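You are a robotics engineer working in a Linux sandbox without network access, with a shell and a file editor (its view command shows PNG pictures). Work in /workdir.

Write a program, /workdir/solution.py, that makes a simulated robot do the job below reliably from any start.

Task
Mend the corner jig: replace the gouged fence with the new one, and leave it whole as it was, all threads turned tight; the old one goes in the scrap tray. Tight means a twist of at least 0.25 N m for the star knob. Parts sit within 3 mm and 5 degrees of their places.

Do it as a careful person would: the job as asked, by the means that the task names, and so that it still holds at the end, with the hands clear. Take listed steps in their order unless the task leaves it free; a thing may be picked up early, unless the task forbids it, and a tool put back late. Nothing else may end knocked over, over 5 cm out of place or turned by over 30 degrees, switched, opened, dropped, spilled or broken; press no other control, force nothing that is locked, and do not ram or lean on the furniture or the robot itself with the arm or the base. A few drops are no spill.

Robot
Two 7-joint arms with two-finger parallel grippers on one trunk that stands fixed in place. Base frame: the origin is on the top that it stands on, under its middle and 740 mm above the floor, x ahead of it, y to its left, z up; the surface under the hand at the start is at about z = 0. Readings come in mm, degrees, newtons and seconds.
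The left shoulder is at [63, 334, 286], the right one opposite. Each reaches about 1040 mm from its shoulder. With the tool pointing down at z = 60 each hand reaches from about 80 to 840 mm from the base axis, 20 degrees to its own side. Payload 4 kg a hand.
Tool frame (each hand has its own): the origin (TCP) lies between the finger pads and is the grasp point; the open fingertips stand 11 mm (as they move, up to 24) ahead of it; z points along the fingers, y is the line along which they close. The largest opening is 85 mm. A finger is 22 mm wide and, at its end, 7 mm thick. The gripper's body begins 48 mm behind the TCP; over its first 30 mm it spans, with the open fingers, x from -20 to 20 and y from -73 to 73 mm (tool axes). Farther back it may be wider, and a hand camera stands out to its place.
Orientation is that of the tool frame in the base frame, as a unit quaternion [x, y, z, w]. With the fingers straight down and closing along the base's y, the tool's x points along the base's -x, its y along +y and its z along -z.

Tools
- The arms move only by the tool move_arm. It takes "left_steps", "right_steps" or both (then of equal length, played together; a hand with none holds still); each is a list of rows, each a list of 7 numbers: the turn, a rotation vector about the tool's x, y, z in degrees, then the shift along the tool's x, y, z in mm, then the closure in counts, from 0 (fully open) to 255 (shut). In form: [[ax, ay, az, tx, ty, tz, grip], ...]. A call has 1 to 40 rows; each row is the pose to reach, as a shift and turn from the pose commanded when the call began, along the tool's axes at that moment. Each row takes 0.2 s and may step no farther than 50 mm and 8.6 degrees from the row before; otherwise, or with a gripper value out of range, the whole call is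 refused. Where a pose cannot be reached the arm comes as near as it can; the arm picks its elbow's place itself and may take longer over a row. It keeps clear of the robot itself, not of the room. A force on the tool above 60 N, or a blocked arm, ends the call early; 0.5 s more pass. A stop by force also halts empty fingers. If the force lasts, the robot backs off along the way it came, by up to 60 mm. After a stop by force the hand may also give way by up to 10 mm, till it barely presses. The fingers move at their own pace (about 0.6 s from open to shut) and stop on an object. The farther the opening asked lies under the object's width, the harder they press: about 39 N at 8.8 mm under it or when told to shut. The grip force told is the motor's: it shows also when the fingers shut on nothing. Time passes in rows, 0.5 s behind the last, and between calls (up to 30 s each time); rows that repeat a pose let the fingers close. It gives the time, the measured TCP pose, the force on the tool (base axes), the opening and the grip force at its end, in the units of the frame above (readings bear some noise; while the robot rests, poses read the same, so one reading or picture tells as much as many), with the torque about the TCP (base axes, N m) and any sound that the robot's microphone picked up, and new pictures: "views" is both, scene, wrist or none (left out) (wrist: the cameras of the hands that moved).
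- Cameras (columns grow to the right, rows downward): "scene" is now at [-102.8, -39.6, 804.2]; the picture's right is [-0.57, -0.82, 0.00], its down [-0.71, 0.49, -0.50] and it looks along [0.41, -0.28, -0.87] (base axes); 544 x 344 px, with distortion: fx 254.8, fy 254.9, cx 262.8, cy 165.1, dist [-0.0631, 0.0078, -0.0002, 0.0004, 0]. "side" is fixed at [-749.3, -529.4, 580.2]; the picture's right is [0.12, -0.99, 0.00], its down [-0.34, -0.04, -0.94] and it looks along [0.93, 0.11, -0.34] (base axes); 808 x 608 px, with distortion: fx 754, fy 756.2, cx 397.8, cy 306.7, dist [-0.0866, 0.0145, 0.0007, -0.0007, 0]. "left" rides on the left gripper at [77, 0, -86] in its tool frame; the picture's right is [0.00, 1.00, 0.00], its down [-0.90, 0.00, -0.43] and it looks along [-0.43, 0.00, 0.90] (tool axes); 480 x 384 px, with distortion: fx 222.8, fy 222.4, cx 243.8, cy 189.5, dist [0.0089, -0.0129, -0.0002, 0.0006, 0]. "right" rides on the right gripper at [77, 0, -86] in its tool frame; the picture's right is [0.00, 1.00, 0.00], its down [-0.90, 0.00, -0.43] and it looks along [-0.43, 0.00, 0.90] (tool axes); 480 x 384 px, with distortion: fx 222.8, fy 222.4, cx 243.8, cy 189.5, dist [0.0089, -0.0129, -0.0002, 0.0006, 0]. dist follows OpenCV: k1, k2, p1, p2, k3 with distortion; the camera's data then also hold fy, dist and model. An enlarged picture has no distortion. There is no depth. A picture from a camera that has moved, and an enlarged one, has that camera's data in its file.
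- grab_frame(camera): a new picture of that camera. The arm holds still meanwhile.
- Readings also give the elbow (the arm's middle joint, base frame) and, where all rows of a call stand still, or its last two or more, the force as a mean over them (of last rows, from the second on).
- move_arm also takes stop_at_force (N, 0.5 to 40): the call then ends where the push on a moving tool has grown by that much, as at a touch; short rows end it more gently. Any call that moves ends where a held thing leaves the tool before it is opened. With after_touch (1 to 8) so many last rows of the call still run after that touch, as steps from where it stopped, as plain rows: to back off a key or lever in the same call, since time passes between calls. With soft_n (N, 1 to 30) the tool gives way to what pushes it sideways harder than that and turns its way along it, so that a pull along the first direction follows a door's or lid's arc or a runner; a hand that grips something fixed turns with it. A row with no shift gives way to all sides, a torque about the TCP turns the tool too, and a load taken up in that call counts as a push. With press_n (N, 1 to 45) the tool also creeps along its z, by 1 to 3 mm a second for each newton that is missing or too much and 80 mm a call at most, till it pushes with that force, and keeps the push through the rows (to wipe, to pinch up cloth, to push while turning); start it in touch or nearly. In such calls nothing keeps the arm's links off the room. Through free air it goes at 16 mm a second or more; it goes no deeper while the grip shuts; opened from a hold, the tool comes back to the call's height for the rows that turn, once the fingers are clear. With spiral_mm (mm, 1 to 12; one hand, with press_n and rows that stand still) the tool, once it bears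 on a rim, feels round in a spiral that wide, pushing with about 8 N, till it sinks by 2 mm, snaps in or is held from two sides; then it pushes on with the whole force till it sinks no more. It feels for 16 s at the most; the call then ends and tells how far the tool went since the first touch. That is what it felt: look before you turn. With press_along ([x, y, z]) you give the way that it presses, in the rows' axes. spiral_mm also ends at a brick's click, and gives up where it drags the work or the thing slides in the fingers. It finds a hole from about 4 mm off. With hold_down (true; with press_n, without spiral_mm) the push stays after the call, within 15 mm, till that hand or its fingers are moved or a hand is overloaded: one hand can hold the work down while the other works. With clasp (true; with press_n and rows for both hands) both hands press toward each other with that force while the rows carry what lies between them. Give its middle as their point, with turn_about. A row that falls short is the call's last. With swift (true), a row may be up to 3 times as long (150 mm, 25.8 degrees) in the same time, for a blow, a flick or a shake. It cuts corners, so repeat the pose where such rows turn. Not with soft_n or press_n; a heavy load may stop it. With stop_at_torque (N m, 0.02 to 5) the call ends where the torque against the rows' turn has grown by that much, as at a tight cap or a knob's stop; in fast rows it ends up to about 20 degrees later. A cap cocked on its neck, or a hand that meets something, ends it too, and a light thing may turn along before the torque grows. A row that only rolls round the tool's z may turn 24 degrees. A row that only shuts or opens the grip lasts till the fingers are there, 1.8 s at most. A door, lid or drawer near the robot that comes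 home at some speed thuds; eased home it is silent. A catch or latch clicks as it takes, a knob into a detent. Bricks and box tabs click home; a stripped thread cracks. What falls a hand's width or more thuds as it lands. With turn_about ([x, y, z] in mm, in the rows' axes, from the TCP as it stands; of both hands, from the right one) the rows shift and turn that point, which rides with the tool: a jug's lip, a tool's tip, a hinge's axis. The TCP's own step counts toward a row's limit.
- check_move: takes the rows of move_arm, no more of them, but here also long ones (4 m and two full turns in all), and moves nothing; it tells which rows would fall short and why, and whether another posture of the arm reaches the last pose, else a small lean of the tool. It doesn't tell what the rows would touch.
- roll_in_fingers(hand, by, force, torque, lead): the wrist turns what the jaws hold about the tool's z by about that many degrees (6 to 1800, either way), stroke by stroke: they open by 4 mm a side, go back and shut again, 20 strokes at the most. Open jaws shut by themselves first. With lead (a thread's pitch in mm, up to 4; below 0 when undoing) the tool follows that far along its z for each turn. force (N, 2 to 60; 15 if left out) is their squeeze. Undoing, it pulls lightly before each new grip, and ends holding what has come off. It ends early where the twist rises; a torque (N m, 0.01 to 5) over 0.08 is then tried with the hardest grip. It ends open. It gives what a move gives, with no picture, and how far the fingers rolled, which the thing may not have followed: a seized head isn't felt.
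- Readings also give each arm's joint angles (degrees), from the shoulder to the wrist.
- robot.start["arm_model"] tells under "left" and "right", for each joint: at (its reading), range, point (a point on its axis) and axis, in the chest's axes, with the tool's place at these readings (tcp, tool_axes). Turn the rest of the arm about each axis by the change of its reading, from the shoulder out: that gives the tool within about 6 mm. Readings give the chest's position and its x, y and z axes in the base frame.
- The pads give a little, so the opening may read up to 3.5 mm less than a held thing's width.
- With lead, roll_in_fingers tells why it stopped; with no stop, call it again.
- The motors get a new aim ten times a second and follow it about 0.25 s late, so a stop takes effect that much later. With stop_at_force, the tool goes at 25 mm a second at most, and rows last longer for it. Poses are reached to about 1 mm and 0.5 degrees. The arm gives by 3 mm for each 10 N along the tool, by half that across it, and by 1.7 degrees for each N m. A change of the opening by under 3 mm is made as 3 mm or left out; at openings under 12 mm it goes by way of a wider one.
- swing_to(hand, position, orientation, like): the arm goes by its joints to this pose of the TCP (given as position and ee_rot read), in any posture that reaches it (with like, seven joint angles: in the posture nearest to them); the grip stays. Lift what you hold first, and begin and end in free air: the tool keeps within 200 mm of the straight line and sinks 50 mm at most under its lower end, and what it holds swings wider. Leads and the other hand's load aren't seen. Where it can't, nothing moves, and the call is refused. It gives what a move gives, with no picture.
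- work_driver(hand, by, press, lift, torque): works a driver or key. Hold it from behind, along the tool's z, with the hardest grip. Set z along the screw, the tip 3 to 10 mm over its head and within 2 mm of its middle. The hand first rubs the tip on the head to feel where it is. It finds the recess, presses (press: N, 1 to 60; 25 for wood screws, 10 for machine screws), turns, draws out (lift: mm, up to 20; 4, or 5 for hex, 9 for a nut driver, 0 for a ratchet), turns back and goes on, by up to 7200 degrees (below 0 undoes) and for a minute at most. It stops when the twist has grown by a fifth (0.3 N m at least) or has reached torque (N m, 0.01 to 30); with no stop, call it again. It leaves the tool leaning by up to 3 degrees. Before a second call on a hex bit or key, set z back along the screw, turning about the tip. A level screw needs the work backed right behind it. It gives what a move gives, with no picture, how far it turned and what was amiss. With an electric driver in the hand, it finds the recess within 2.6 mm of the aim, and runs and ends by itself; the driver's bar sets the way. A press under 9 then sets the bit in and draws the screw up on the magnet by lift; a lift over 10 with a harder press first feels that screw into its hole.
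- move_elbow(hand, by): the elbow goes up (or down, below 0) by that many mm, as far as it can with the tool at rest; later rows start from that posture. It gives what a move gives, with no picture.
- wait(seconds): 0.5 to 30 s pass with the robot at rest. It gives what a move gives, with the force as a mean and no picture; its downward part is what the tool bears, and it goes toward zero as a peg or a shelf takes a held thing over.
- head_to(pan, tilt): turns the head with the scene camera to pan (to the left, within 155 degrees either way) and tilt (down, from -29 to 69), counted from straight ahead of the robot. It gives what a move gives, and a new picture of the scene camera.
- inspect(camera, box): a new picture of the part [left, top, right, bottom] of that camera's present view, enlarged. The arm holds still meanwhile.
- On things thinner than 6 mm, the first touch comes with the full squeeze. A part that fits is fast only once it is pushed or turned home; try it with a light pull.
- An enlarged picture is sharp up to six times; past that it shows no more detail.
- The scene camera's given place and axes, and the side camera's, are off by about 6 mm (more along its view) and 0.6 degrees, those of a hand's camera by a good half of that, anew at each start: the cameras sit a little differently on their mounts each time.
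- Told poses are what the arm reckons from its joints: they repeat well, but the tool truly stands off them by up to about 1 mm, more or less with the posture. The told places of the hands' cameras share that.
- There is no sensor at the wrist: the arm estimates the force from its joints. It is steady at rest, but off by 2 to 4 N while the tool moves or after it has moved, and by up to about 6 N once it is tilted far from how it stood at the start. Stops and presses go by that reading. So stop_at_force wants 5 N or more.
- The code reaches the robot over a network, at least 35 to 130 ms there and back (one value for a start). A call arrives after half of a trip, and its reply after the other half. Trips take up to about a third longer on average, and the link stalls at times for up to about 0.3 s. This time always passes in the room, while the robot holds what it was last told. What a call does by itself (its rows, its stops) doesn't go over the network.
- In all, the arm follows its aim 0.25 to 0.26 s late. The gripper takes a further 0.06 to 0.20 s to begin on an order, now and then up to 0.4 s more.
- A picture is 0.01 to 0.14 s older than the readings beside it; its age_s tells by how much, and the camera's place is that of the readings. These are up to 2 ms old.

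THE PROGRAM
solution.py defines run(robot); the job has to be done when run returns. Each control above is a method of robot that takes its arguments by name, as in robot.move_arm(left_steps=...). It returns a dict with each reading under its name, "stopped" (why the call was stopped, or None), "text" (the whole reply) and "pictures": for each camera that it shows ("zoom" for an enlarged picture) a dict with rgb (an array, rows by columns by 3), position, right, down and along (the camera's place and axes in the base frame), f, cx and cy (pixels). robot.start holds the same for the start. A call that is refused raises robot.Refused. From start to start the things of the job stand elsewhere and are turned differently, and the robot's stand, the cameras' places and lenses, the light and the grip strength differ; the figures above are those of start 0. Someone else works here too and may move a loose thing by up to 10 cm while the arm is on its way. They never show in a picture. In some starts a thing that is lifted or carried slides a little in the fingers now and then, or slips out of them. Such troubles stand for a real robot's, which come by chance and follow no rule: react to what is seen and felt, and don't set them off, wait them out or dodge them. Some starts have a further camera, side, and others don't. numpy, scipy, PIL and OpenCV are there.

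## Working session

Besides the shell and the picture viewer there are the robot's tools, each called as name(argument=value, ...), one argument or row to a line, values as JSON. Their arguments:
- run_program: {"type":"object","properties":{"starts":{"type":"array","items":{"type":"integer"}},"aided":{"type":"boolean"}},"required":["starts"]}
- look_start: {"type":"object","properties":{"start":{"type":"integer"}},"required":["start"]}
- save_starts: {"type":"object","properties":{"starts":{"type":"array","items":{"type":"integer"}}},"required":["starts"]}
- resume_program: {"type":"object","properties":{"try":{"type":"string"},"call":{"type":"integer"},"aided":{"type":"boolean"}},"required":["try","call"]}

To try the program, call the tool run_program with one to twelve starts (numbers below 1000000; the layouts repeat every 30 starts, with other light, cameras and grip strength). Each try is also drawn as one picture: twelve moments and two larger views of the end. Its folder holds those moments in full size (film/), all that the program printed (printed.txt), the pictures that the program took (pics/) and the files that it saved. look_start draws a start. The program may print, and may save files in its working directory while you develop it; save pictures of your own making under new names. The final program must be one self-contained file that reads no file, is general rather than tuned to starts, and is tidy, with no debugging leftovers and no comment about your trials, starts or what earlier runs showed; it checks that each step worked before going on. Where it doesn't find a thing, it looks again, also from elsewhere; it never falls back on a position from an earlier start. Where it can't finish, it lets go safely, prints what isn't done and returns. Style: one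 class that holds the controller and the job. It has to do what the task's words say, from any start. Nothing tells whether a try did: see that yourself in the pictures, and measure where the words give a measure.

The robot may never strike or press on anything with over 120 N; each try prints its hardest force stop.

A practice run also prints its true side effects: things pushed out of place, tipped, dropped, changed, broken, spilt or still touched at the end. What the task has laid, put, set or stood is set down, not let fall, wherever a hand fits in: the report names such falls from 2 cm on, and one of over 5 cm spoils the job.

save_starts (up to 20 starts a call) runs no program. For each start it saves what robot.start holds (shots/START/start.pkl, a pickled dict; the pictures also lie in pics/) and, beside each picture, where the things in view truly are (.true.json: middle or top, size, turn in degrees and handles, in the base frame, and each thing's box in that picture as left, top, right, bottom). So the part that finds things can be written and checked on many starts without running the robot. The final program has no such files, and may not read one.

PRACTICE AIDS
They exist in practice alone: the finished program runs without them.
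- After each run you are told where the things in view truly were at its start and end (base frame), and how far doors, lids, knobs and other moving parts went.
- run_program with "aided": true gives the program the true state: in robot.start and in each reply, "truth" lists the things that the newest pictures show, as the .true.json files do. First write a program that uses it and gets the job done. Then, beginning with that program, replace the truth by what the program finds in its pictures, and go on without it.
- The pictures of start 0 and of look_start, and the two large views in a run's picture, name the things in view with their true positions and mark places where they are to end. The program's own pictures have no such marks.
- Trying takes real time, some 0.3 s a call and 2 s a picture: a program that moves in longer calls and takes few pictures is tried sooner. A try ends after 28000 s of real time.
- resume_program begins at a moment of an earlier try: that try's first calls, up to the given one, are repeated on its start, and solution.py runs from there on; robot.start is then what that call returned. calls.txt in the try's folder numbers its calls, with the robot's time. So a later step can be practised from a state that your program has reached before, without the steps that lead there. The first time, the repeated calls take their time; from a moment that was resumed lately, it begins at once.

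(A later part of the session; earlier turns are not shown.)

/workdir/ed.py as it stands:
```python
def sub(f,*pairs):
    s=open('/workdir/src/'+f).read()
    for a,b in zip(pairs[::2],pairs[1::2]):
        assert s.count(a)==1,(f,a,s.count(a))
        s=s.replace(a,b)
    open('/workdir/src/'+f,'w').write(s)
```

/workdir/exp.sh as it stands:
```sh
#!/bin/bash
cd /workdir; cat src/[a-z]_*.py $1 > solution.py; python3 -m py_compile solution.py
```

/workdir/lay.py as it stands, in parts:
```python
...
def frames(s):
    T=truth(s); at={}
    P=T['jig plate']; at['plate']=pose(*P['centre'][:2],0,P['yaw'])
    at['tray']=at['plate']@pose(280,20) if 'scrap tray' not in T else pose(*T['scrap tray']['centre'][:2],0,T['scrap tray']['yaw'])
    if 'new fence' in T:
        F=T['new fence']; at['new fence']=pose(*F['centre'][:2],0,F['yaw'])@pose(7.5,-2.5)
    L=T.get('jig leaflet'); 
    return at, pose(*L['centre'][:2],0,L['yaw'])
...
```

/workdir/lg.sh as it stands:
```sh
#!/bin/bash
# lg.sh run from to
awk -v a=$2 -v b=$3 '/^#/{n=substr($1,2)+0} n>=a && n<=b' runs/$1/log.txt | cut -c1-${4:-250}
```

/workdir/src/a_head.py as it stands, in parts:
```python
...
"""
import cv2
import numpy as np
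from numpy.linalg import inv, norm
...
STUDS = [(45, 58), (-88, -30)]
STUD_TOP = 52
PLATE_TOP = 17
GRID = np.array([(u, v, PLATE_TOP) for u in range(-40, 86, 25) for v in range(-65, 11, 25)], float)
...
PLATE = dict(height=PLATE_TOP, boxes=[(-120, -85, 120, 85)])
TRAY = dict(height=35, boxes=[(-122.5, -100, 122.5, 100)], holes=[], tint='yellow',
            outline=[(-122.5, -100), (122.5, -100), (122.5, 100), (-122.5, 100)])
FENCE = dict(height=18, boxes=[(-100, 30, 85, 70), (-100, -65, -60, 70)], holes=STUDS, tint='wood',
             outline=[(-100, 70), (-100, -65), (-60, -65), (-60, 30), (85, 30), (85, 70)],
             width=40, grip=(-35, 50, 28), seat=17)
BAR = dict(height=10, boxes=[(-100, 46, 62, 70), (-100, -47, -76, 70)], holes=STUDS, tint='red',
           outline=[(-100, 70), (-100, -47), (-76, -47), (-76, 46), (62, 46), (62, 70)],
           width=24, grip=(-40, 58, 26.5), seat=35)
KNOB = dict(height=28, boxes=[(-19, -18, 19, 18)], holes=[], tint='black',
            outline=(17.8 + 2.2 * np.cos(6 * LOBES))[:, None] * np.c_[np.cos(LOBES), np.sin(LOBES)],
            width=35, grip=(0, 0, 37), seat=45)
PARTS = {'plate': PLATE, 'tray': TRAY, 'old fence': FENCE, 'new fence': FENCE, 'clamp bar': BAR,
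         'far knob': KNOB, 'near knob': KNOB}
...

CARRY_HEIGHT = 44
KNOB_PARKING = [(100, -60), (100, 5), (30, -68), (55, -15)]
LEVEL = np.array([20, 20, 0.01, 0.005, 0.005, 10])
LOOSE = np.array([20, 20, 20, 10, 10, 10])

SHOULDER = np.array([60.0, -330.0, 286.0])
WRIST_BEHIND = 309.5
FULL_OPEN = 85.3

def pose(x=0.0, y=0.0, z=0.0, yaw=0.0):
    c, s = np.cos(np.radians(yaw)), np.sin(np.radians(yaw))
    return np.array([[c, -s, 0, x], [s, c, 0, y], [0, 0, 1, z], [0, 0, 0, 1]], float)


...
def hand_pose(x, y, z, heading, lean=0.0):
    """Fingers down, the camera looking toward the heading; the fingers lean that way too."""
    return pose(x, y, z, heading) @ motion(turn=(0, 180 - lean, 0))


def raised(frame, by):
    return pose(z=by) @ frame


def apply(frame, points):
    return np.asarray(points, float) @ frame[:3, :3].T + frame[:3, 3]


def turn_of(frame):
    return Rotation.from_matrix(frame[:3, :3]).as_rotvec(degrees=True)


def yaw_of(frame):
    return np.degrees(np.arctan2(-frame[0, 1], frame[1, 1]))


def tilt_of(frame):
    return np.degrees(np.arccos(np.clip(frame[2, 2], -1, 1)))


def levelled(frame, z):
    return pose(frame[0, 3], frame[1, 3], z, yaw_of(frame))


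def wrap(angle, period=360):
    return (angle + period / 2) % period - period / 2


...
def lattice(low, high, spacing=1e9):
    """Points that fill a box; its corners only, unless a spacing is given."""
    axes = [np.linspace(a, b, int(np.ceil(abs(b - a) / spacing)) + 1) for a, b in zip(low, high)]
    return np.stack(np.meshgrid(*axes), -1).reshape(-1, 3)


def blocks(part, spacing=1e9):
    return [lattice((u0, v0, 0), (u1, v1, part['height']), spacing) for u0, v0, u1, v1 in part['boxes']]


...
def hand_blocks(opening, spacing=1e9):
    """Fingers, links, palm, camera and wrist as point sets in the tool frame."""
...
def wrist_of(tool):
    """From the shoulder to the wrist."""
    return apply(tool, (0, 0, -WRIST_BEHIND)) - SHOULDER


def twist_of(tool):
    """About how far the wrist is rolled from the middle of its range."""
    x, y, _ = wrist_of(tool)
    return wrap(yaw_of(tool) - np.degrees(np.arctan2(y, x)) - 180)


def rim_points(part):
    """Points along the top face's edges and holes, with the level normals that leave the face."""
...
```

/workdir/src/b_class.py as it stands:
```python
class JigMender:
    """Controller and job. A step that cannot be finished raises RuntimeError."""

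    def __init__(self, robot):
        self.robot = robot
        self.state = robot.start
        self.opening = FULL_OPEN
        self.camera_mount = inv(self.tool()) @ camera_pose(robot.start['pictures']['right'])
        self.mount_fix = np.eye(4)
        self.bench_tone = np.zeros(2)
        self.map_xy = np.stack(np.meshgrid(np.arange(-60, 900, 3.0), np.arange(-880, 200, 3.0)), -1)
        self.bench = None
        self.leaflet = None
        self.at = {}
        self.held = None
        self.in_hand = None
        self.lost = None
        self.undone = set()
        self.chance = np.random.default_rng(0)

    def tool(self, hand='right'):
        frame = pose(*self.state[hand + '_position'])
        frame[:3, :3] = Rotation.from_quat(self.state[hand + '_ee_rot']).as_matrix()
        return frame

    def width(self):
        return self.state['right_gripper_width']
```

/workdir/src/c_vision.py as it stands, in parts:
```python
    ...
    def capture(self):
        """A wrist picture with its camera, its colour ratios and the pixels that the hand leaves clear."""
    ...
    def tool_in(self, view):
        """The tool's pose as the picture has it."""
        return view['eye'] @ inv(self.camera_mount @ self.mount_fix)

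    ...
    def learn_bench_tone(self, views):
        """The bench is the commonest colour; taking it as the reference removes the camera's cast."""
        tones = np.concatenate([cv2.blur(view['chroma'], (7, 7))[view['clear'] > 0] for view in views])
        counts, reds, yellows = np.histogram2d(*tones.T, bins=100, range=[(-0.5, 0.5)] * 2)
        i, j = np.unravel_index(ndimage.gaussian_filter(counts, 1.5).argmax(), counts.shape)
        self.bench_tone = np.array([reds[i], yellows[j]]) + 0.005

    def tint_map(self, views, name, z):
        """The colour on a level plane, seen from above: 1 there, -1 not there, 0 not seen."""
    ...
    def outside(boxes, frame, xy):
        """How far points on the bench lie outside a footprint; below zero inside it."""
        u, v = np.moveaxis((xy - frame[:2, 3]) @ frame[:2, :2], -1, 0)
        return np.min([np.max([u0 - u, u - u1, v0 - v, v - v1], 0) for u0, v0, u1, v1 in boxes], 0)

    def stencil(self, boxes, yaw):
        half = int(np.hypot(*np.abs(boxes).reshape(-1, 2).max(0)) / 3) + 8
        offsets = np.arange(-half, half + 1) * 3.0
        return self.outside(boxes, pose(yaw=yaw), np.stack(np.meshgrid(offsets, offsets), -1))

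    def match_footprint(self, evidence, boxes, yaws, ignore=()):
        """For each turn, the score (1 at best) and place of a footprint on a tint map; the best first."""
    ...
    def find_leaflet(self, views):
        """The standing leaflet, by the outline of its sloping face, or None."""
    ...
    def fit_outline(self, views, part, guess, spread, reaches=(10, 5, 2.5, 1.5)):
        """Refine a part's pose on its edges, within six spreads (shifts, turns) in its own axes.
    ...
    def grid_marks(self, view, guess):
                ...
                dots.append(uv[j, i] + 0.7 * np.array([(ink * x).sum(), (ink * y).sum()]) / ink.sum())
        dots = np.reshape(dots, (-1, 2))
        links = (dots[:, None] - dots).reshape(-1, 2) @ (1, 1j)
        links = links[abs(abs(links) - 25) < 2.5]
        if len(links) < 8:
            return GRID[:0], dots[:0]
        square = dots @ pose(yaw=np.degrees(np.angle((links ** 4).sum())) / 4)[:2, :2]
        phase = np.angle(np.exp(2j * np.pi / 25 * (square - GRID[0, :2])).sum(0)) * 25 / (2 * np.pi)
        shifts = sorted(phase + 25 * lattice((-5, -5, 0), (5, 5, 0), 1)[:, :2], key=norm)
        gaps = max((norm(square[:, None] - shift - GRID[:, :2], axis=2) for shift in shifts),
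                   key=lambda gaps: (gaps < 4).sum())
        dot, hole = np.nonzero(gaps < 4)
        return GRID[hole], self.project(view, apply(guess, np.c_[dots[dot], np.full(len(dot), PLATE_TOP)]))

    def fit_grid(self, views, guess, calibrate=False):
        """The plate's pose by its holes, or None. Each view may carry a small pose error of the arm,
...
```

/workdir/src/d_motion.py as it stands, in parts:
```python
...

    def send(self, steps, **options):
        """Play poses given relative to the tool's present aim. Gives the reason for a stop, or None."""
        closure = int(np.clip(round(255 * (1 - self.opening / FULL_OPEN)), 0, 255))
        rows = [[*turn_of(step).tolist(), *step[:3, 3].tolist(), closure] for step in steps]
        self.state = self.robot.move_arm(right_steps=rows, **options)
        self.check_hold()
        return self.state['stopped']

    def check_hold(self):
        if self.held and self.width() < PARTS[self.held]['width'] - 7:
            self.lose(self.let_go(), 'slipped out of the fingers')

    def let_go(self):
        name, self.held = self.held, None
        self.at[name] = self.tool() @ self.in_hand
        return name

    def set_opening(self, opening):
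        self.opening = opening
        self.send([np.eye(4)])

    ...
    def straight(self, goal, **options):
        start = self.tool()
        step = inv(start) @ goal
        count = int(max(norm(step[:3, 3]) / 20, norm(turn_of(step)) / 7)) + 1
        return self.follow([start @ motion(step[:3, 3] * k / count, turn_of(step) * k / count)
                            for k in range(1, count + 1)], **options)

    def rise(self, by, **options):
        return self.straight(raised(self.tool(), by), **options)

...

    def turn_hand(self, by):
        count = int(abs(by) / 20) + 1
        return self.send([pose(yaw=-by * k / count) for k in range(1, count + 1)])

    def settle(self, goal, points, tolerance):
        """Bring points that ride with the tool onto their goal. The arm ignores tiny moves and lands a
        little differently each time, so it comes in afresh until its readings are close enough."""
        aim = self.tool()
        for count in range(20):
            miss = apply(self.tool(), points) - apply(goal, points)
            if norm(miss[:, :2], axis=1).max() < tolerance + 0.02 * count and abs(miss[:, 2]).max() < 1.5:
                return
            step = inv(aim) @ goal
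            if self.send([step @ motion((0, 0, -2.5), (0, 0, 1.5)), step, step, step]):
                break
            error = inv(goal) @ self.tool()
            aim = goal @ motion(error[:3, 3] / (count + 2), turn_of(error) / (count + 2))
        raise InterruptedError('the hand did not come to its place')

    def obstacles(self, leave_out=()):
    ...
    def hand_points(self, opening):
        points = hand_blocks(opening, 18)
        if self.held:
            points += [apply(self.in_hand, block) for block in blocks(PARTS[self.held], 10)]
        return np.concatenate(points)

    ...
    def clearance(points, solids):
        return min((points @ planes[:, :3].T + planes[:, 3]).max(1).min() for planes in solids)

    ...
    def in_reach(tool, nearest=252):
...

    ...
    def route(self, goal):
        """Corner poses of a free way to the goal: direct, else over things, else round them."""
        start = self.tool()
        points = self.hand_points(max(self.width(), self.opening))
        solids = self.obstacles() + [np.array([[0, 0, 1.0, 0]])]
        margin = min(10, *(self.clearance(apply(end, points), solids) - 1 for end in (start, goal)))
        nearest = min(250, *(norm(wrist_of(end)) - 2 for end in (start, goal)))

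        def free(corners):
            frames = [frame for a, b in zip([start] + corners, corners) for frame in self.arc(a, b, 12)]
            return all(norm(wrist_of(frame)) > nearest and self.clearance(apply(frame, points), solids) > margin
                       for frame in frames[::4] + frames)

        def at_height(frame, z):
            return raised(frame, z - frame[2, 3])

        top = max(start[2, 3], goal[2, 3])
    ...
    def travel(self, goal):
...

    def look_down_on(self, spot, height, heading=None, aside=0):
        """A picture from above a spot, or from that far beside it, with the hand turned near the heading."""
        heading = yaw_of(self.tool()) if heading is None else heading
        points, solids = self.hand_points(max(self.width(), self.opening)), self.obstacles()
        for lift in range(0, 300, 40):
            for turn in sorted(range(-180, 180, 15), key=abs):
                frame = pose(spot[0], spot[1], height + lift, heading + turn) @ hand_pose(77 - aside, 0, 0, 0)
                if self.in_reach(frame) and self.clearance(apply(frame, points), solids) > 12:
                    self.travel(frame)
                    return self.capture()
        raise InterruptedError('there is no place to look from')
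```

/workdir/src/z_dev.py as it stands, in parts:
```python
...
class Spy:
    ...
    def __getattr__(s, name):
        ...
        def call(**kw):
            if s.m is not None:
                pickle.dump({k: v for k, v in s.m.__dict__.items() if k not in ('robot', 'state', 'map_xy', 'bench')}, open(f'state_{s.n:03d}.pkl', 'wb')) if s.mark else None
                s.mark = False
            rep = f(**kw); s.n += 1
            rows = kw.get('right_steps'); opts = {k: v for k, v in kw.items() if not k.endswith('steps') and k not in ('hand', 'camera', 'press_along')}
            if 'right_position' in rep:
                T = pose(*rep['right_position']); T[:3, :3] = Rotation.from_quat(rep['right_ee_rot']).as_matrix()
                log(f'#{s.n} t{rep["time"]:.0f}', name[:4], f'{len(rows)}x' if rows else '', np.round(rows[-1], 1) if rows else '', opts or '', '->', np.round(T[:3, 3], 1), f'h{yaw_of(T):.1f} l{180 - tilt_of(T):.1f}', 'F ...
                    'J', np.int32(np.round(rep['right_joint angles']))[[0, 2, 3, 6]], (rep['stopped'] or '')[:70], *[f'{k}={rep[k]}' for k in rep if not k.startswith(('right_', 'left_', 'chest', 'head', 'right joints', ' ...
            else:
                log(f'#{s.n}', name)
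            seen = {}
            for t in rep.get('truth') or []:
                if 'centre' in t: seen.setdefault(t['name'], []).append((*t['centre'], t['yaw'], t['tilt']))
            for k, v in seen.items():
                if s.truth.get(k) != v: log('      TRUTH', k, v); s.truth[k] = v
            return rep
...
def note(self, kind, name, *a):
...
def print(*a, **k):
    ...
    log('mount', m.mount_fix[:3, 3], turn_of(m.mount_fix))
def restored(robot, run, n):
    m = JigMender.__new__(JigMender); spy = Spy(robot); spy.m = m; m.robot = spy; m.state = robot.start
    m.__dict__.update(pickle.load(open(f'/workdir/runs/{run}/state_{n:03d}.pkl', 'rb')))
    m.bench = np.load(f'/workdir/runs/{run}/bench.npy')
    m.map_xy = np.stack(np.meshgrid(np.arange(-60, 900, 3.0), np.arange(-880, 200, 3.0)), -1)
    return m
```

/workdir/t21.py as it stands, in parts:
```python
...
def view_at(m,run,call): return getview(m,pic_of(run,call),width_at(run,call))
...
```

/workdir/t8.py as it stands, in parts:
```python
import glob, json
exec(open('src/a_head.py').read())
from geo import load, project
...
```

View /workdir/v/m.png

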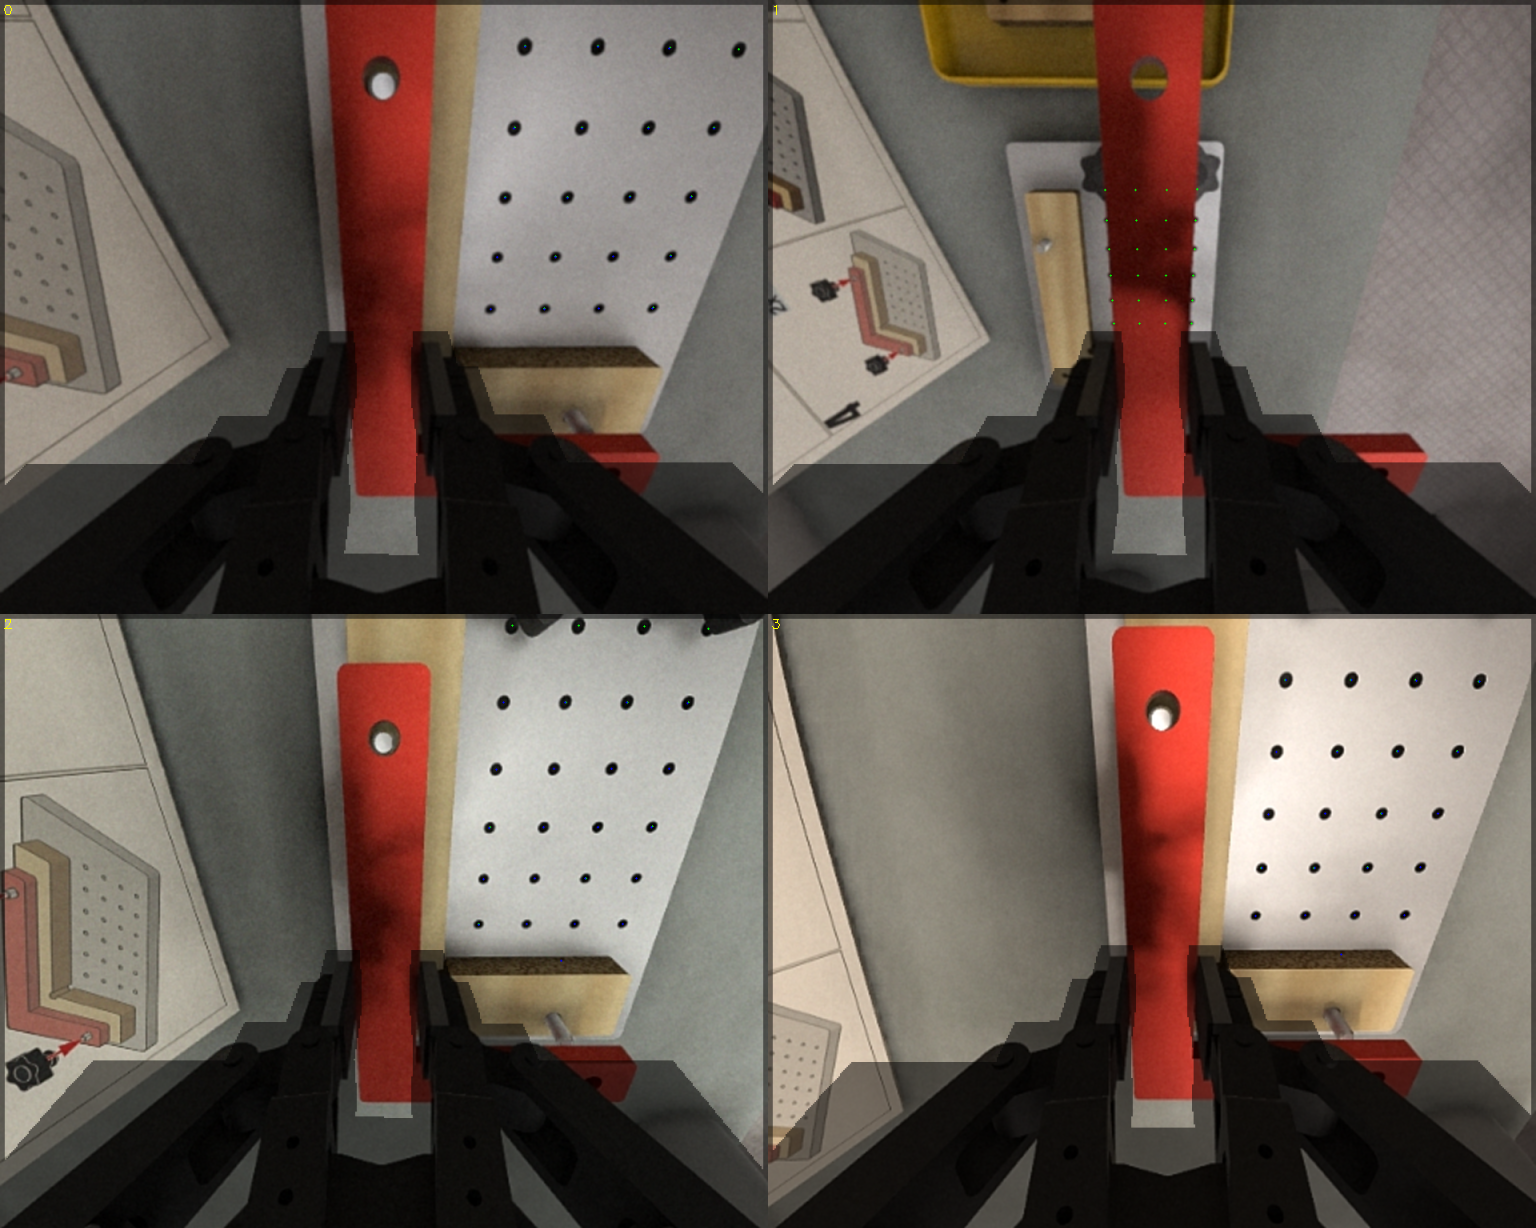

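```bash
cd /workdir
python3 - <<'E'
import sys; sys.path.insert(0,'/workdir')
from ed import sub
sub('c_vision.py',
"""        shifts = sorted(phase + 25 * lattice((-5, -5, 0), (5, 5, 0), 1)[:, :2], key=norm)
        gaps = max((norm(square[:, None] - shift - GRID[:, :2], axis=2) for shift in shifts),
                   key=lambda gaps: (gaps < 4).sum())
        dot, hole = np.nonzero(gaps < 4)
""",
"""        shifts = phase + 25 * lattice((-5, -5, 0), (5, 5, 0), 1)[:, :2]
        matches = norm(square[:, None] - shifts[:, None, None] - GRID[:, :2], axis=3) < 4
        distance = norm(shifts, axis=1)
        dot, hole = np.nonzero(matches[np.argmax(matches.sum((1, 2)) + 2.5 * (distance < 8) - distance / 500)])
""")
sub('a_head.py',
"""WRIST_BEHIND = 309.5
""","""UPPER_ARM, FOREARM, WRIST_BEHIND = 421, 314, 309.5
""",
'''def twist_of(tool):''',
'''def stoop_of(tool):
    """How far the upper arm leans forward; leaning back, the shoulder may wind round to its stop."""
    wrist = wrist_of(tool)
    spread = (UPPER_ARM ** 2 + wrist @ wrist - FOREARM ** 2) / (2 * UPPER_ARM * norm(wrist))
    return np.degrees(np.arccos(wrist[2] / norm(wrist)) - np.arccos(min(spread, 1)))


def twist_of(tool):''',
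"""CARRY_HEIGHT = 44
""","""CARRY_HEIGHT = 44
FINGER_ROOM = 15
STROKE = 120
""")
sub('b_class.py',
"""        self.in_hand = None
""","""        self.grasp = None
        self.in_hand = None
""",
"""        self.undone = set()
""","""        self.threads = {}
        self.loose_knobs = set()
""")
s=open('/workdir/src/d_motion.py').read()
a=s.index("    def send("); b=s.index("    def check_hold")
s=s[:a]+'''    def send(self, steps, **options):
        """Play poses given relative to the tool's present aim. Gives the reason for a stop, or None."""
        closure = int(np.clip(round(255 * (1 - self.opening / FULL_OPEN)), 0, 255))
        rows = [[*turn_of(step).tolist(), *step[:3, 3].tolist(), closure] for step in steps]
        self.state = self.robot.move_arm(right_steps=rows, **options)
        self.check_hold()
        return self.state['stopped']

'''+s[b:]
a=s.index("    def turn_hand("); b=s.index("    def settle")
s=s[:a]+'''    def turn_hand(self, by, lift=0.0, **options):
        """Roll the hand, anticlockwise from above, and draw it back along its axis."""
        count = int(abs(by) / 16) + 1
        steps = [pose(z=-lift * k / count, yaw=-by * k / count) for k in range(1, count + 1)]
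        return self.send(steps + steps[-1:], **options)

'''+s[b:]
a=s.index("    def look_down_on(")
s=s[:a]+'''    def look_at(self, spot, height, heading, aside=0):
        """A picture of a spot, as nearly as can be from this height, heading and distance beside it."""
        points, solids = self.hand_points(max(self.width(), self.opening)), self.obstacles()
        changes = lattice((0, 0, -180), (240, 200, 165), 15)
        for lift, back, turn in changes[np.argsort(abs(changes) @ (3, 1, 0.7))]:
            frame = pose(spot[0], spot[1], height + lift, heading + turn) @ hand_pose(77 - aside - back, 0, 0, 0)
            if (aside + back < height + lift and self.in_reach(frame) and stoop_of(frame) > 7
                    and self.clearance(apply(frame, points), solids) > 12):
                self.travel(frame)
                return self.capture()
        raise InterruptedError('there is no place to look from')

'''
s=s.replace('''        nearest = min(250, *(norm(wrist_of(end)) - 2 for end in (start, goal)))
''','''        nearest = min(250, *(norm(wrist_of(end)) - 2 for end in (start, goal)))
        stoop = min(4, *(stoop_of(end) - 3 for end in (start, goal)))
''').replace('''            return all(norm(wrist_of(frame)) > nearest and self.clearance(apply(frame, points), solids) > margin
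                       for frame in frames[::4] + frames)''','''            return all(norm(wrist_of(frame)) > nearest and stoop_of(frame) > stoop
                       and self.clearance(apply(frame, points), solids) > margin for frame in frames[::4] + frames)''')
open('/workdir/src/d_motion.py','w').write(s)
E
cat > src/e_track.py <<'E'
    # ---------------------------------------------------------------- keeping track of things

    def seat(self, name):
        """Where a part belongs on the plate."""
        u, v = STUDS[name == 'near knob'] if PARTS[name] is KNOB else (0, 0)
        return self.at['plate'] @ pose(u, v, PARTS[name]['seat'])

    def middle(self, name):
        return apply(self.at[name], rim_points(PARTS[name])[0].mean(0))

    def on_studs(self, name):
        """Whether a part is threaded on the studs, all the way down or not."""
        marks = [(u, v, 0) for u, v in PARTS[name]['holes'] or [(0, 0)]]
        gaps = apply(self.at[name], marks) - apply(self.seat(name), marks)
        return norm(gaps[:, :2], axis=1).max() < 5 and gaps[:, 2].min() > -22

    def survey(self):
        """Find the leaflet, the jig, the tray, the new fence and the bare bench."""
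        self.rise(max(0, 330 - self.tool()[2, 3]))
        views = []
        for stations in ([(-35, 430), (-5, 400), (25, 340), (55, 290)], [(40, 450), (5, 520), (-30, 550), (-65, 400)]):
            for bearing, radius in stations:
                self.travel(pose(*SHOULDER[:2], 330, bearing) @ hand_pose(radius, 0, 0, 90))
                views.append(self.capture())
            self.learn_bench_tone(views)
            self.leaflet = None
            self.leaflet = self.find_leaflet(views)
            found = [self.spot(name, views, z) for name, z in (('clamp bar', 35), ('tray', 0), ('new fence', 0))]
            if all(found) and self.leaflet is not None:
                break
        if not all(found):
            raise RuntimeError('the jig, the tray or the new fence is not to be seen')
        self.bench = ndimage.median_filter(self.tint_map(views, 'bench', 0) > 0, 5)
        self.at['plate'] = levelled(self.at['clamp bar'], 0)
        for name in ('old fence', 'far knob', 'near knob'):
            self.at[name] = self.seat(name)

    def calibrate(self):
        """Measure the plate's pose and the camera's seat on the hand together, from several sides."""
        views = []
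        for u, v, z, heading in [(70, -20, 125, 95), (0, -40, 110, 180), (70, -50, 190, 260), (30, -20, 115, 325),
                                 (-30, -30, 190, 200)]:
            self.travel(self.at['plate'] @ hand_pose(u, v, z, heading))
            views.append(self.capture())
        plate = self.fit_grid(views, self.at['plate'], calibrate=True)
        if plate is None:
            self.find_plate()
            raise InterruptedError('the holes of the plate were not seen')
        self.move_plate(plate)
        for name in ('clamp bar', 'old fence', 'far knob', 'near knob'):
            self.at[name] = self.seat(name)

    def move_plate(self, plate):
        """Note the plate's new pose; what lies on it has gone along."""
        old = self.at['plate']
        for name in self.at:
            if self.outside(PLATE['boxes'], old, self.at[name][:2, 3]) < 0 and self.at[name][2, 3] > 10:
                self.at[name] = plate @ inv(old) @ self.at[name]
        self.at['plate'] = plate

    def track_plate(self, view):
        """Follow the small shifts of the loose plate. Tells whether the picture showed it."""
        plate = self.fit_grid([view], self.at['plate'])
        if plate is None or abs(apply(plate, GRID) - apply(self.at['plate'], GRID)).max() > 8:
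            return False
        self.move_plate(plate)
        return True

    def find_plate(self):
        for height, heading in ((125, 180), (125, 260), (240, 180), (240, 260), (240, 100)):
            guess = self.at['plate']
            view = self.look_at(apply(guess, (30, -30, 0)), height, yaw_of(guess) + heading, aside=40)
            plate = self.fit_grid([view], guess)
            if plate is not None:
                self.move_plate(plate)
                return view
        raise RuntimeError('the plate is not to be seen')

    def confirm(self, name, views, spread=LEVEL):
        """Refine a thing's pose if the pictures show it about where it is thought to be."""
        part = PARTS[name]
        fits = [self.fit_outline(views, part, self.at[name] @ pose(yaw=turn), spread)
                for turn in ((0, 15, 30, 45) if part is KNOB else (0,))]
        frame, share = max(fits, key=lambda fit: fit[1])
        self.note('confirm', name, frame, share, views)
        if share > 0.5:
            self.at[name] = frame
        return share > 0.5

    def guess(self, name, views, z):
        """The score and pose of the best match for a thing that lies about level at this height."""
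        part = PARTS[name]
        evidence = self.tint_map(views, part['tint'], z + part['height'] - 2)
        for other, frame in self.at.items():
            if other != name and PARTS[other].get('tint') == part['tint'] and abs(frame[2, 3] - z) < 60:
                evidence[self.outside(PARTS[other]['boxes'], frame, self.map_xy) < 3] = -1
        turns = [0] if part is KNOB else range(-90, 90, 5) if part is TRAY else range(-180, 180, 5)
        score, frame = self.match_footprint(evidence, part['boxes'], turns)[0]
        self.note('spot', name, raised(frame, z), score, views)
        return score, raised(frame, z)

    def spot(self, name, views, z):
        score, frame = self.guess(name, views, z)
        if score > 0.4:
            self.at[name] = frame
            self.confirm(name, views)
        return score > 0.4

    def spot_fallen(self, name, views):
        """Search the pictures for a thing that may lie on the bench, on something else or aslant."""
        part = PARTS[name]
        fits = [self.fit_outline(views, part, frame @ pose(yaw=turn), LOOSE, (15, 10, 6, 4, 2.5, 1.5))
                for score, frame in (self.guess(name, views, z) for z in (0, 17, 35, 52)) if score > 0.2
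                for turn in ((0, 20, 40) if part is KNOB else (0,))]
        frame, share = max(fits, key=lambda fit: fit[1], default=(None, 0))
        if share < 0.55:
            return False
        self.note('confirm', name, frame, share, views)
        self.at[name] = frame
        height = min((0, 4, PLATE_TOP, BAR['seat']), key=lambda z: abs(z - frame[2, 3]))
        if tilt_of(frame) < (10 if part is KNOB else 2) and abs(height - frame[2, 3]) < 3:
            self.at[name] = levelled(frame, height)
        return True

    def lose(self, name, how):
        self.lost = name
        raise InterruptedError(f'the {name} {how}')

    def find_again(self, name):
        """Look for a thing that has been moved or has fallen, first near its last place, then all over."""
        self.rise(max(0, 115 - self.tool()[2, 3]))
        self.set_opening(FULL_OPEN)
        for x, y in (self.middle(name)[:2], self.at['plate'][:2, 3], (250, -150), (550, -600)):
            inward = np.degrees(np.arctan2(SHOULDER[1] - y, SHOULDER[0] - x))
            views = []
            for turn in (-50, 50, 0):
                views.append(self.look_at((x, y), 190 if turn else 260, inward + turn, aside=70))
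                if len(views) > 1 and self.spot_fallen(name, views):
                    self.lost = None
                    return
        raise RuntimeError(f'the {name} is not to be seen')

E
cat > src/f_pick.py <<'E'
    # ---------------------------------------------------------------- picking and placing

    @staticmethod
    def grips(part):
        """Tool poses in the part's axes, from the usual one to the most awkward."""
        u, v, z = part['grip']
        (_, inner_v, end_u, _), (outer_u, end_v, inner_u, _) = part['boxes']
        places = [(abs(a - u), a, v, 0) for a in np.arange(u, end_u - 20, 15)]
        places += [(10 + inner_v - b, (outer_u + inner_u) / 2, b, 90) for b in np.arange(inner_v - 22, end_v + 15, -15)]
        grips = [(0, hand_pose(u, v, z, 180))]
        for cost, a, b, axis in places:
            for lean in (0, 12, -12, 24, -24, 30, -30, 36, -36, 45, -45):
                for heading in (axis, axis + 180):
                    tips = pose(a, b, z - 24 + 11 * abs(np.sin(np.radians(lean))))
                    grips.append((20 + cost + 1.5 * abs(lean), tips @ hand_pose(0, 0, 0, heading, lean) @ pose(z=-24)))
        return [grip for _, grip in sorted(grips, key=lambda grip: grip[0])]

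    def can_grip(self, tool, part, solids, margin=3):
        hand = np.concatenate(hand_blocks(part['width'] + FINGER_ROOM, 18))
        return all(self.in_reach(raised(tool, lift), 236 if part is KNOB else 252)
                   and self.clearance(apply(raised(tool, lift), hand), solids) > margin + lift / 10
                   for lift in (0, 60))

    def knob_grips(self, frame, twist):
        """Tool poses on an upright knob's flats, in its axes; first those that roll the wrist about so far."""
        grips = [hand_pose(*KNOB['grip'], heading) for heading in range(0, 360, 60)]
        return sorted(grips, key=lambda grip: abs(twist_of(frame @ grip) - twist))

    def choose_grip(self, name, twist):
        part, solids = PARTS[name], self.obstacles(leave_out=[name])
        grips = self.knob_grips(self.at[name], twist) if part is KNOB else self.grips(part)
        for margin in (3, 0, -3):
            for grip in grips:
                if self.can_grip(self.at[name] @ grip, part, solids, margin):
                    return grip
        raise RuntimeError(f'the fingers cannot get at the {name}')

    def reach_for(self, name, twist=0):
        """Look at a thing from close by and put the open fingers round it. Gives the grip."""
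        part = PARTS[name]
        self.set_opening(FULL_OPEN)
        above = raised(self.at[name] @ self.choose_grip(name, twist), 60)
        if part is KNOB:
            view = self.look_at(self.at[name][:3, 3], above[2, 3], yaw_of(above))
        else:
            self.travel(above)
            view = self.capture()
        if self.on_studs(name):
            self.track_plate(view)
        if not self.confirm(name, [view]):
            self.lose(name, 'was not where it had been')
        grip = self.choose_grip(name, twist)
        goal, seen = self.at[name] @ grip, self.at[name]
        self.opening = part['width'] + FINGER_ROOM
        self.travel(raised(goal, 30))
        self.set_opening(self.opening)
        if not self.confirm(name, [self.capture()]) or norm(self.at[name][:2, 3] - seen[:2, 3]) > 4:
            self.lose(name, 'has been moved')
        self.at[name] = seen
        if self.straight(goal, stop_at_force=10):
            self.lose(name, 'could not be reached, the fingers met something')
        self.settle(goal, [(0, 0, 20)], 0.35 if part is KNOB else 0.6)
        return grip

    def close_on(self, name):
        self.set_opening(0)
        if not -4 < self.width() - PARTS[name]['width'] < 7:
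            self.set_opening(PARTS[name]['width'] + FINGER_ROOM)
            self.lose(name, 'was missed by the fingers')

    def hold(self, name, grip):
        self.held = name
        self.grasp = self.in_hand = inv(grip)

    def pick(self, name):
        """Take a thing and lift it free. From the studs it is drawn off level, however it hung on them."""
        if self.held == name:
            return
        grip = self.reach_for(name)
        self.close_on(name)
        self.hold(name, grip)
        start, z = self.tool(), self.at[name][2, 3]
        lifts = [raised(start, max(CARRY_HEIGHT - z, 15))]
        if self.on_studs(name):
            over = self.at[name] if PARTS[name] is KNOB else self.at['plate']
            centred = (self.tool() @ inv(self.at[name] @ grip))[:3, :3]
            lifts = [levelled(over, height) @ grip for height in (z + 5, max(STUD_TOP + 10, z + 12))]
        for lift in lifts:
            if self.straight(lift, stop_at_force=14):
                self.straight(start, stop_at_force=14)
                self.let_go()
                self.set_opening(PARTS[name]['width'] + FINGER_ROOM)
                self.lose(name, 'caught on something')

    def check_grip(self, view):
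        """Measure how the fence or the bar sits in the fingers: it can slide and swivel between the pads."""
        tool, closing = self.tool_in(view), abs(self.grasp[1, :3])
        spread = np.r_[8 - 7.5 * closing, 0.3 + 7.7 * closing]
        frame, share = self.fit_outline([view], PARTS[self.held], tool @ self.grasp, spread, (15, 8, 5, 2.5, 1.5))
        self.note('grip', self.held, frame, share, [view])
        if share > 0.5:
            self.in_hand = inv(tool) @ frame
        return share > 0.5

    def release(self, z):
        name = self.let_go()
        self.at[name] = levelled(self.at[name], z)
        self.set_opening(max(self.width(), PARTS[name]['width']) + 14)
        self.rise(max(35, 72 - self.tool()[2, 3]))

    def carry_to(self, place):
        """Bring what is held over a place, no higher than need be, and look at it there."""
        self.travel(raised(place @ inv(self.in_hand), CARRY_HEIGHT - place[2, 3]))
        view = self.capture()
        if PARTS[self.held] is not KNOB:
            self.check_grip(view)
        return view

    def lower_onto(self, place):
        """Lower what is held until it bears on what is there, and let go."""
        goal = place @ inv(self.in_hand)
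        self.straight(raised(goal, self.tool()[2, 3] - goal[2, 3]))
        touched = self.straight(raised(goal, -6), stop_at_force=7)
        if not touched or self.tool()[2, 3] > goal[2, 3] + 11:
            self.rise(CARRY_HEIGHT - (self.tool() @ self.in_hand)[2, 3])
            self.bench &= self.outside(PARTS[self.held]['boxes'], place, self.map_xy) > -6
            raise InterruptedError(f'the {self.held} did not come to rest where it should')
        self.release(place[2, 3])

    def set_down(self, place):
        self.carry_to(place)
        self.lower_onto(place)

    def free_place(self, name):
        """The nearest bare place on the bench where the held part can lie and be taken by its usual grip."""
        part, solids = PARTS[name], self.obstacles()
        body = np.concatenate(blocks(part, 12))
        room = ndimage.distance_transform_edt(self.bench) * 3
        beside_fence = self.outside(FENCE['boxes'], self.at['new fence'], self.map_xy) < 45
        if name != 'new fence':
            room[beside_fence] = np.minimum(room[beside_fence], 4.5)
        start = self.tool() @ self.in_hand
        places = []
        for yaw in range(0, 360, 10):
            footprint = (self.stencil(part['boxes'], yaw) < 0).astype(np.uint8)
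            margin = cv2.erode(room, footprint, borderValue=0)[::2, ::2]
            xy = self.map_xy[::2, ::2][margin > 4]
            costs = (norm(xy - start[:2, 3], axis=1) + abs(wrap(yaw - yaw_of(start))) * 0.6
                     + 12 * np.maximum(20 - margin[margin > 4], 0))
            places += [(cost, x, y, yaw) for cost, (x, y) in zip(costs, xy)]
        for _, x, y, yaw in sorted(places):
            place = pose(x, y, 0, yaw)
            tools = [place @ inv(self.in_hand), place @ hand_pose(*part['grip'], 180)]
            if (all(self.in_reach(tool, 262) for tool in tools) and self.clearance(apply(place, body), solids) > 10
                    and all(self.can_grip(tool, part, solids, 6) for tool in tools)):
                return place
        raise RuntimeError(f'there is no room on the bench for the {name}')

    def parking_place(self):
        """A free spot on the plate for the held knob."""
        solids = self.obstacles(leave_out=['plate'])
        for u, v in KNOB_PARKING:
            place = self.at['plate'] @ pose(u, v, PLATE_TOP)
            for grip in self.knob_grips(place, twist_of(self.tool())):
                if self.clearance(place[None, :3, 3], solids) > 24 and self.can_grip(place @ grip, KNOB, solids):
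                    return place @ grip @ self.in_hand
        raise RuntimeError(f'there is no room for the {self.held}')

    def put_aside(self, name):
        self.pick(name)
        self.set_down(self.parking_place() if PARTS[name] is KNOB else self.free_place(name))

E
cat > src/g_job.py <<'E'
    # ---------------------------------------------------------------- the steps of the job

    def comes_free(self, pull, rest):
        """Try the gripped knob with a light pull; if it holds on its thread, ease off again."""
        self.send([pose(z=-pull)] * 3)
        if self.tool()[2, 3] - rest > pull - 1.2:
            return True
        self.send([pose(z=pull - 0.4)])
        return False

    def unscrew(self, name):
        """Undo a knob stroke by stroke, and lift it off its stud."""
        grip = self.reach_for(name, twist=0)
        turned = 0
        while turned < 4000:
            self.close_on(name)
            rest = self.tool()[2, 3]
            if self.turn_hand(STROKE):
                raise InterruptedError(f'the {name} would not turn')
            turned += STROKE
            if self.comes_free(3.4, rest + STROKE / 360) and not self.rise(10, stop_at_force=8):
                self.threads[name] = max(turned, self.threads.get(name, 0))
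                self.loose_knobs.add(name)
                return self.hold(name, grip)
            self.set_opening(KNOB['width'] + FINGER_ROOM)
            self.turn_hand(-STROKE)
        raise RuntimeError(f'the {name} does not come off')

    def remove_knob(self, name):
        if name not in self.loose_knobs:
            self.unscrew(name)
        self.put_aside(name)

    def in_tray(self, name):
        corners = apply(self.at[name], np.concatenate(blocks(PARTS[name])))
        return self.outside(TRAY['boxes'], self.at['tray'], corners[:, :2]).max() < 0 and corners[:, 2].max() < 30

    def scrap(self, name):
        if self.held != name and self.in_tray(name):
            return
        self.pick(name)

        def place():
            places = [self.at['tray'] @ pose(yaw=turn) @ pose(7.5, -10, 4) for turn in (0, 180)]
            return min(places, key=lambda place: abs(twist_of(place @ inv(self.in_hand))))

        if not self.confirm('tray', [self.carry_to(place())]):
            self.lose('tray', 'was not where it had been')
        self.lower_onto(place())

    def press_down(self, force, lowest):
        """Let what is held sink, with no move sideways, until it is that low or sinks no more."""
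        for _ in range(8):
            before = self.tool()[2, 3]
            down = self.tool()[:3, :3].T @ (0, 0, -1)
            self.send([np.eye(4)] * 15, press_n=force, press_along=down.round(4).tolist())
            if before - self.tool()[2, 3] < 0.8 or (self.tool() @ self.in_hand)[2, 3] < lowest:
                break
        return (self.tool() @ self.in_hand)[2, 3]

    def held_as_usual(self):
        slip = self.in_hand @ hand_pose(*PARTS[self.held]['grip'], 180)
        return norm(turn_of(slip)) < 8 and norm(slip[:3, 3]) < 10

    def line_up(self, name):
        """Bring the held part's holes just over the studs, judged in pictures that show it and the plate."""
        hover = STUD_TOP + 4 - PARTS[name]['seat']
        self.travel(raised(self.seat(name), hover + 10) @ inv(self.in_hand))
        for count in range(6):
            view = self.capture()
            if not self.check_grip(view) or not self.held_as_usual():
                self.put_aside(name)
                self.lose(name, 'had shifted in the fingers')
            if not self.track_plate(view):
                self.put_aside(name)
                self.find_plate()
                raise InterruptedError('the plate was not where it had been')
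            error = view['eye'] @ inv(view['told'] @ self.mount_fix)
            goal = inv(error) @ raised(self.seat(name), hover) @ inv(self.in_hand)
            holes = apply(self.in_hand, [(u, v, 0) for u, v in STUDS])
            miss = apply(view['told'] @ inv(self.camera_mount), holes) - apply(goal, holes)
            self.note('miss', name, miss, view)
            if norm(miss[:, :2], axis=1).max() < 0.6 + 0.1 * count and abs(miss[:, 2]).max() < 2.5:
                break
            self.straight(goal)
            self.settle(goal, holes, 0.4)

    def mount(self, name):
        """Put the fence or the bar over the studs."""
        if self.held != name and self.lies_in_place(name):
            return
        self.pick(name)
        if not self.held_as_usual():
            self.put_aside(name)
            self.pick(name)
        self.line_up(name)
        above, seat = self.tool(), PARTS[name]['seat']
        if self.press_down(8, seat + 0.3) > seat + 8:
            if not self.straight(raised(above, 8), stop_at_force=14):
                raise InterruptedError(f'the {name} did not go over the studs')
        self.release(seat)
        self.at[name] = self.seat(name)
        view = self.capture()
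        self.track_plate(view)
        if not self.confirm(name, [view], LOOSE) or not self.lies_in_place(name):
            self.lose(name, 'does not lie in its place')
        self.at[name] = self.seat(name)

    def lies_in_place(self, name):
        corners = np.concatenate(blocks(PARTS[name]))
        return norm(apply(self.at[name], corners) - apply(self.seat(name), corners), axis=1).max() < 4

    def start_thread(self, name):
        """Set a knob on its stud, give it a first turn under a light push, and try it with a pull."""
        self.pick(name)
        stud = raised(self.seat(name), STUD_TOP + 10 - KNOB['seat'])
        solids = self.obstacles()
        tools = sorted((stud @ hand_pose(*KNOB['grip'], heading) for heading in range(0, 360, 10)),
                       key=lambda tool: abs(twist_of(tool) - 135))
        start = next((tool for tool in tools if self.can_grip(tool, KNOB, solids)), tools[0])
        self.travel(start)
        view = self.capture()
        self.note('knob', name, view)
        self.settle(start, [(0, 0, 37)], 0.3)
        self.press_down(6, 0)
        self.turn_hand(-180, press_n=6)
        if self.comes_free(4.5, self.tool()[2, 3]):
            self.rise(10)
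            raise InterruptedError(f'the {name} did not take to its thread')
        self.let_go()
        self.loose_knobs.remove(name)
        self.at[name] = self.seat(name)
        self.set_opening(KNOB['width'] + FINGER_ROOM)
        self.turn_hand(180)

    def tighten(self, name):
        """Run a knob down its thread stroke by stroke, then turn it tight."""
        if name in self.loose_knobs:
            self.start_thread(name)
            turned = 180
        else:
            self.reach_for(name, twist=115)
            turned = self.threads[name]
        for _ in range(40):
            self.close_on(name)
            heading = yaw_of(self.tool())
            stopped = self.turn_hand(-STROKE, stop_at_torque=0.4)
            stroke = wrap(heading - yaw_of(self.tool()))
            turned += stroke
            if stopped:
                self.state = self.robot.roll_in_fingers(hand='right', by=45, lead=1, force=30, torque=0.5)
                if 'torque asked' in (self.state['stopped'] or ''):
                    break
                stroke = 60 * round(stroke / 60) + wrap(heading - yaw_of(self.tool()) - stroke)
            self.set_opening(KNOB['width'] + FINGER_ROOM)
            self.turn_hand(stroke, lift=-1.0 if turned % 360 < STROKE else 0)
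        else:
            raise RuntimeError(f'the {name} does not get tight')
        self.set_opening(KNOB['width'] + FINGER_ROOM)
        self.rise(30)
        self.note('turned', name, turned, self.threads[name])
        if turned < self.threads[name] - 500:
            self.unscrew(name)
            raise InterruptedError(f'the {name} jammed before it was down')

    def inspect(self):
        """Look the finished jig and the tray over."""
        self.set_opening(FULL_OPEN)
        plate = self.at['plate']
        views = [self.look_at(apply(plate, (u, 20, 0)), 190, yaw_of(plate) + heading, aside=70)
                 for u, heading in ((-30, 200), (0, 110))]
        for view in views:
            self.track_plate(view)
        for name in ('new fence', 'clamp bar', 'far knob', 'near knob'):
            self.at[name] = self.seat(name)
        if not self.confirm('clamp bar', views, LOOSE) or not self.lies_in_place('clamp bar'):
            raise RuntimeError('the clamp bar does not lie in its place')
        view = self.look_at(self.at['tray'][:3, 3], 220, yaw_of(plate) + 180, aside=70)
        if not (self.confirm('tray', [view]) and self.confirm('old fence', [view]) and self.in_tray('old fence')):
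            raise RuntimeError('the gouged fence is not seen in the tray')

    def persist(self, step, *names):
        """Do a step; where something got in its way, take it up again from how things are now."""
        for _ in range(8):
            try:
                if self.lost:
                    self.find_again(self.lost)
                return step(*names)
            except InterruptedError as trouble:
                print(f'{trouble}; trying again')
        raise RuntimeError('too many tries went wrong')

    def withdraw(self):
        """Set down whatever is still held, and take the hand up and out of the way."""
        with suppress(InterruptedError, RuntimeError, self.robot.Refused):
            if self.held:
                self.put_aside(self.held)
        with suppress(InterruptedError, self.robot.Refused):
            if self.held:
                self.rise(-self.tool()[2, 3], stop_at_force=7)
        self.held = None
        self.set_opening(min(self.width() + 14, FULL_OPEN))
        self.rise(max(0, 200 - self.tool()[2, 3]), stop_at_force=20)

    def plan(self):
        return [('clear the way', self.stow_left_arm),
                ('find the things', self.survey),
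                ('measure the jig', self.calibrate),
                ('take off the far knob', self.remove_knob, 'far knob'),
                ('take off the near knob', self.remove_knob, 'near knob'),
                ('take off the clamp bar', self.put_aside, 'clamp bar'),
                ('scrap the gouged fence', self.scrap, 'old fence'),
                ('fit the new fence', self.mount, 'new fence'),
                ('put back the clamp bar', self.mount, 'clamp bar'),
                ('tighten the near knob', self.tighten, 'near knob'),
                ('tighten the far knob', self.tighten, 'far knob'),
                ('check the work', self.inspect)]

    def run(self):
        steps = self.plan()
        try:
            while steps:
                self.note('step', steps[0][0])
                self.persist(*steps[0][1:])
                steps.pop(0)
            print('The jig is mended and the gouged fence is in the scrap tray.')
        except (RuntimeError, self.robot.Refused) as trouble:
            print(f'Stopped: {trouble}. Not done: {", ".join(step[0] for step in steps)}.')
        self.withdraw()


def run(robot):
    JigMender(robot).run()
E
mkdir -p old; mv src/e_job.py old/e_job_v1.py
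python3 - <<'E'
import sys; sys.path.insert(0,'/workdir')
from ed import sub
sub('a_head.py','import cv2\n','from contextlib import suppress\n\nimport cv2\n')
sub('f_pick.py',"            centred = (self.tool() @ inv(self.at[name] @ grip))[:3, :3]\n","")
sub('z_dev.py',"[[0, 2, 3, 6]]","[[0, 1, 2, 3, 6]]",
"""def restored(robot, run, n):""","""def resume(robot, run, n, step):
    m = restored(robot, run, n); plan = m.plan(); m.plan = lambda: plan[step:]
    m.opening = 0 if m.held else m.width(); m.run()
def restored(robot, run, n):""","('robot', 'state', 'map_xy', 'bench')","('robot', 'state', 'map_xy', 'bench', 'plan')")
E
./build.sh; python3 -m pyflakes solution.py 2>/dev/null | head
```

```text
1255 solution.py
```

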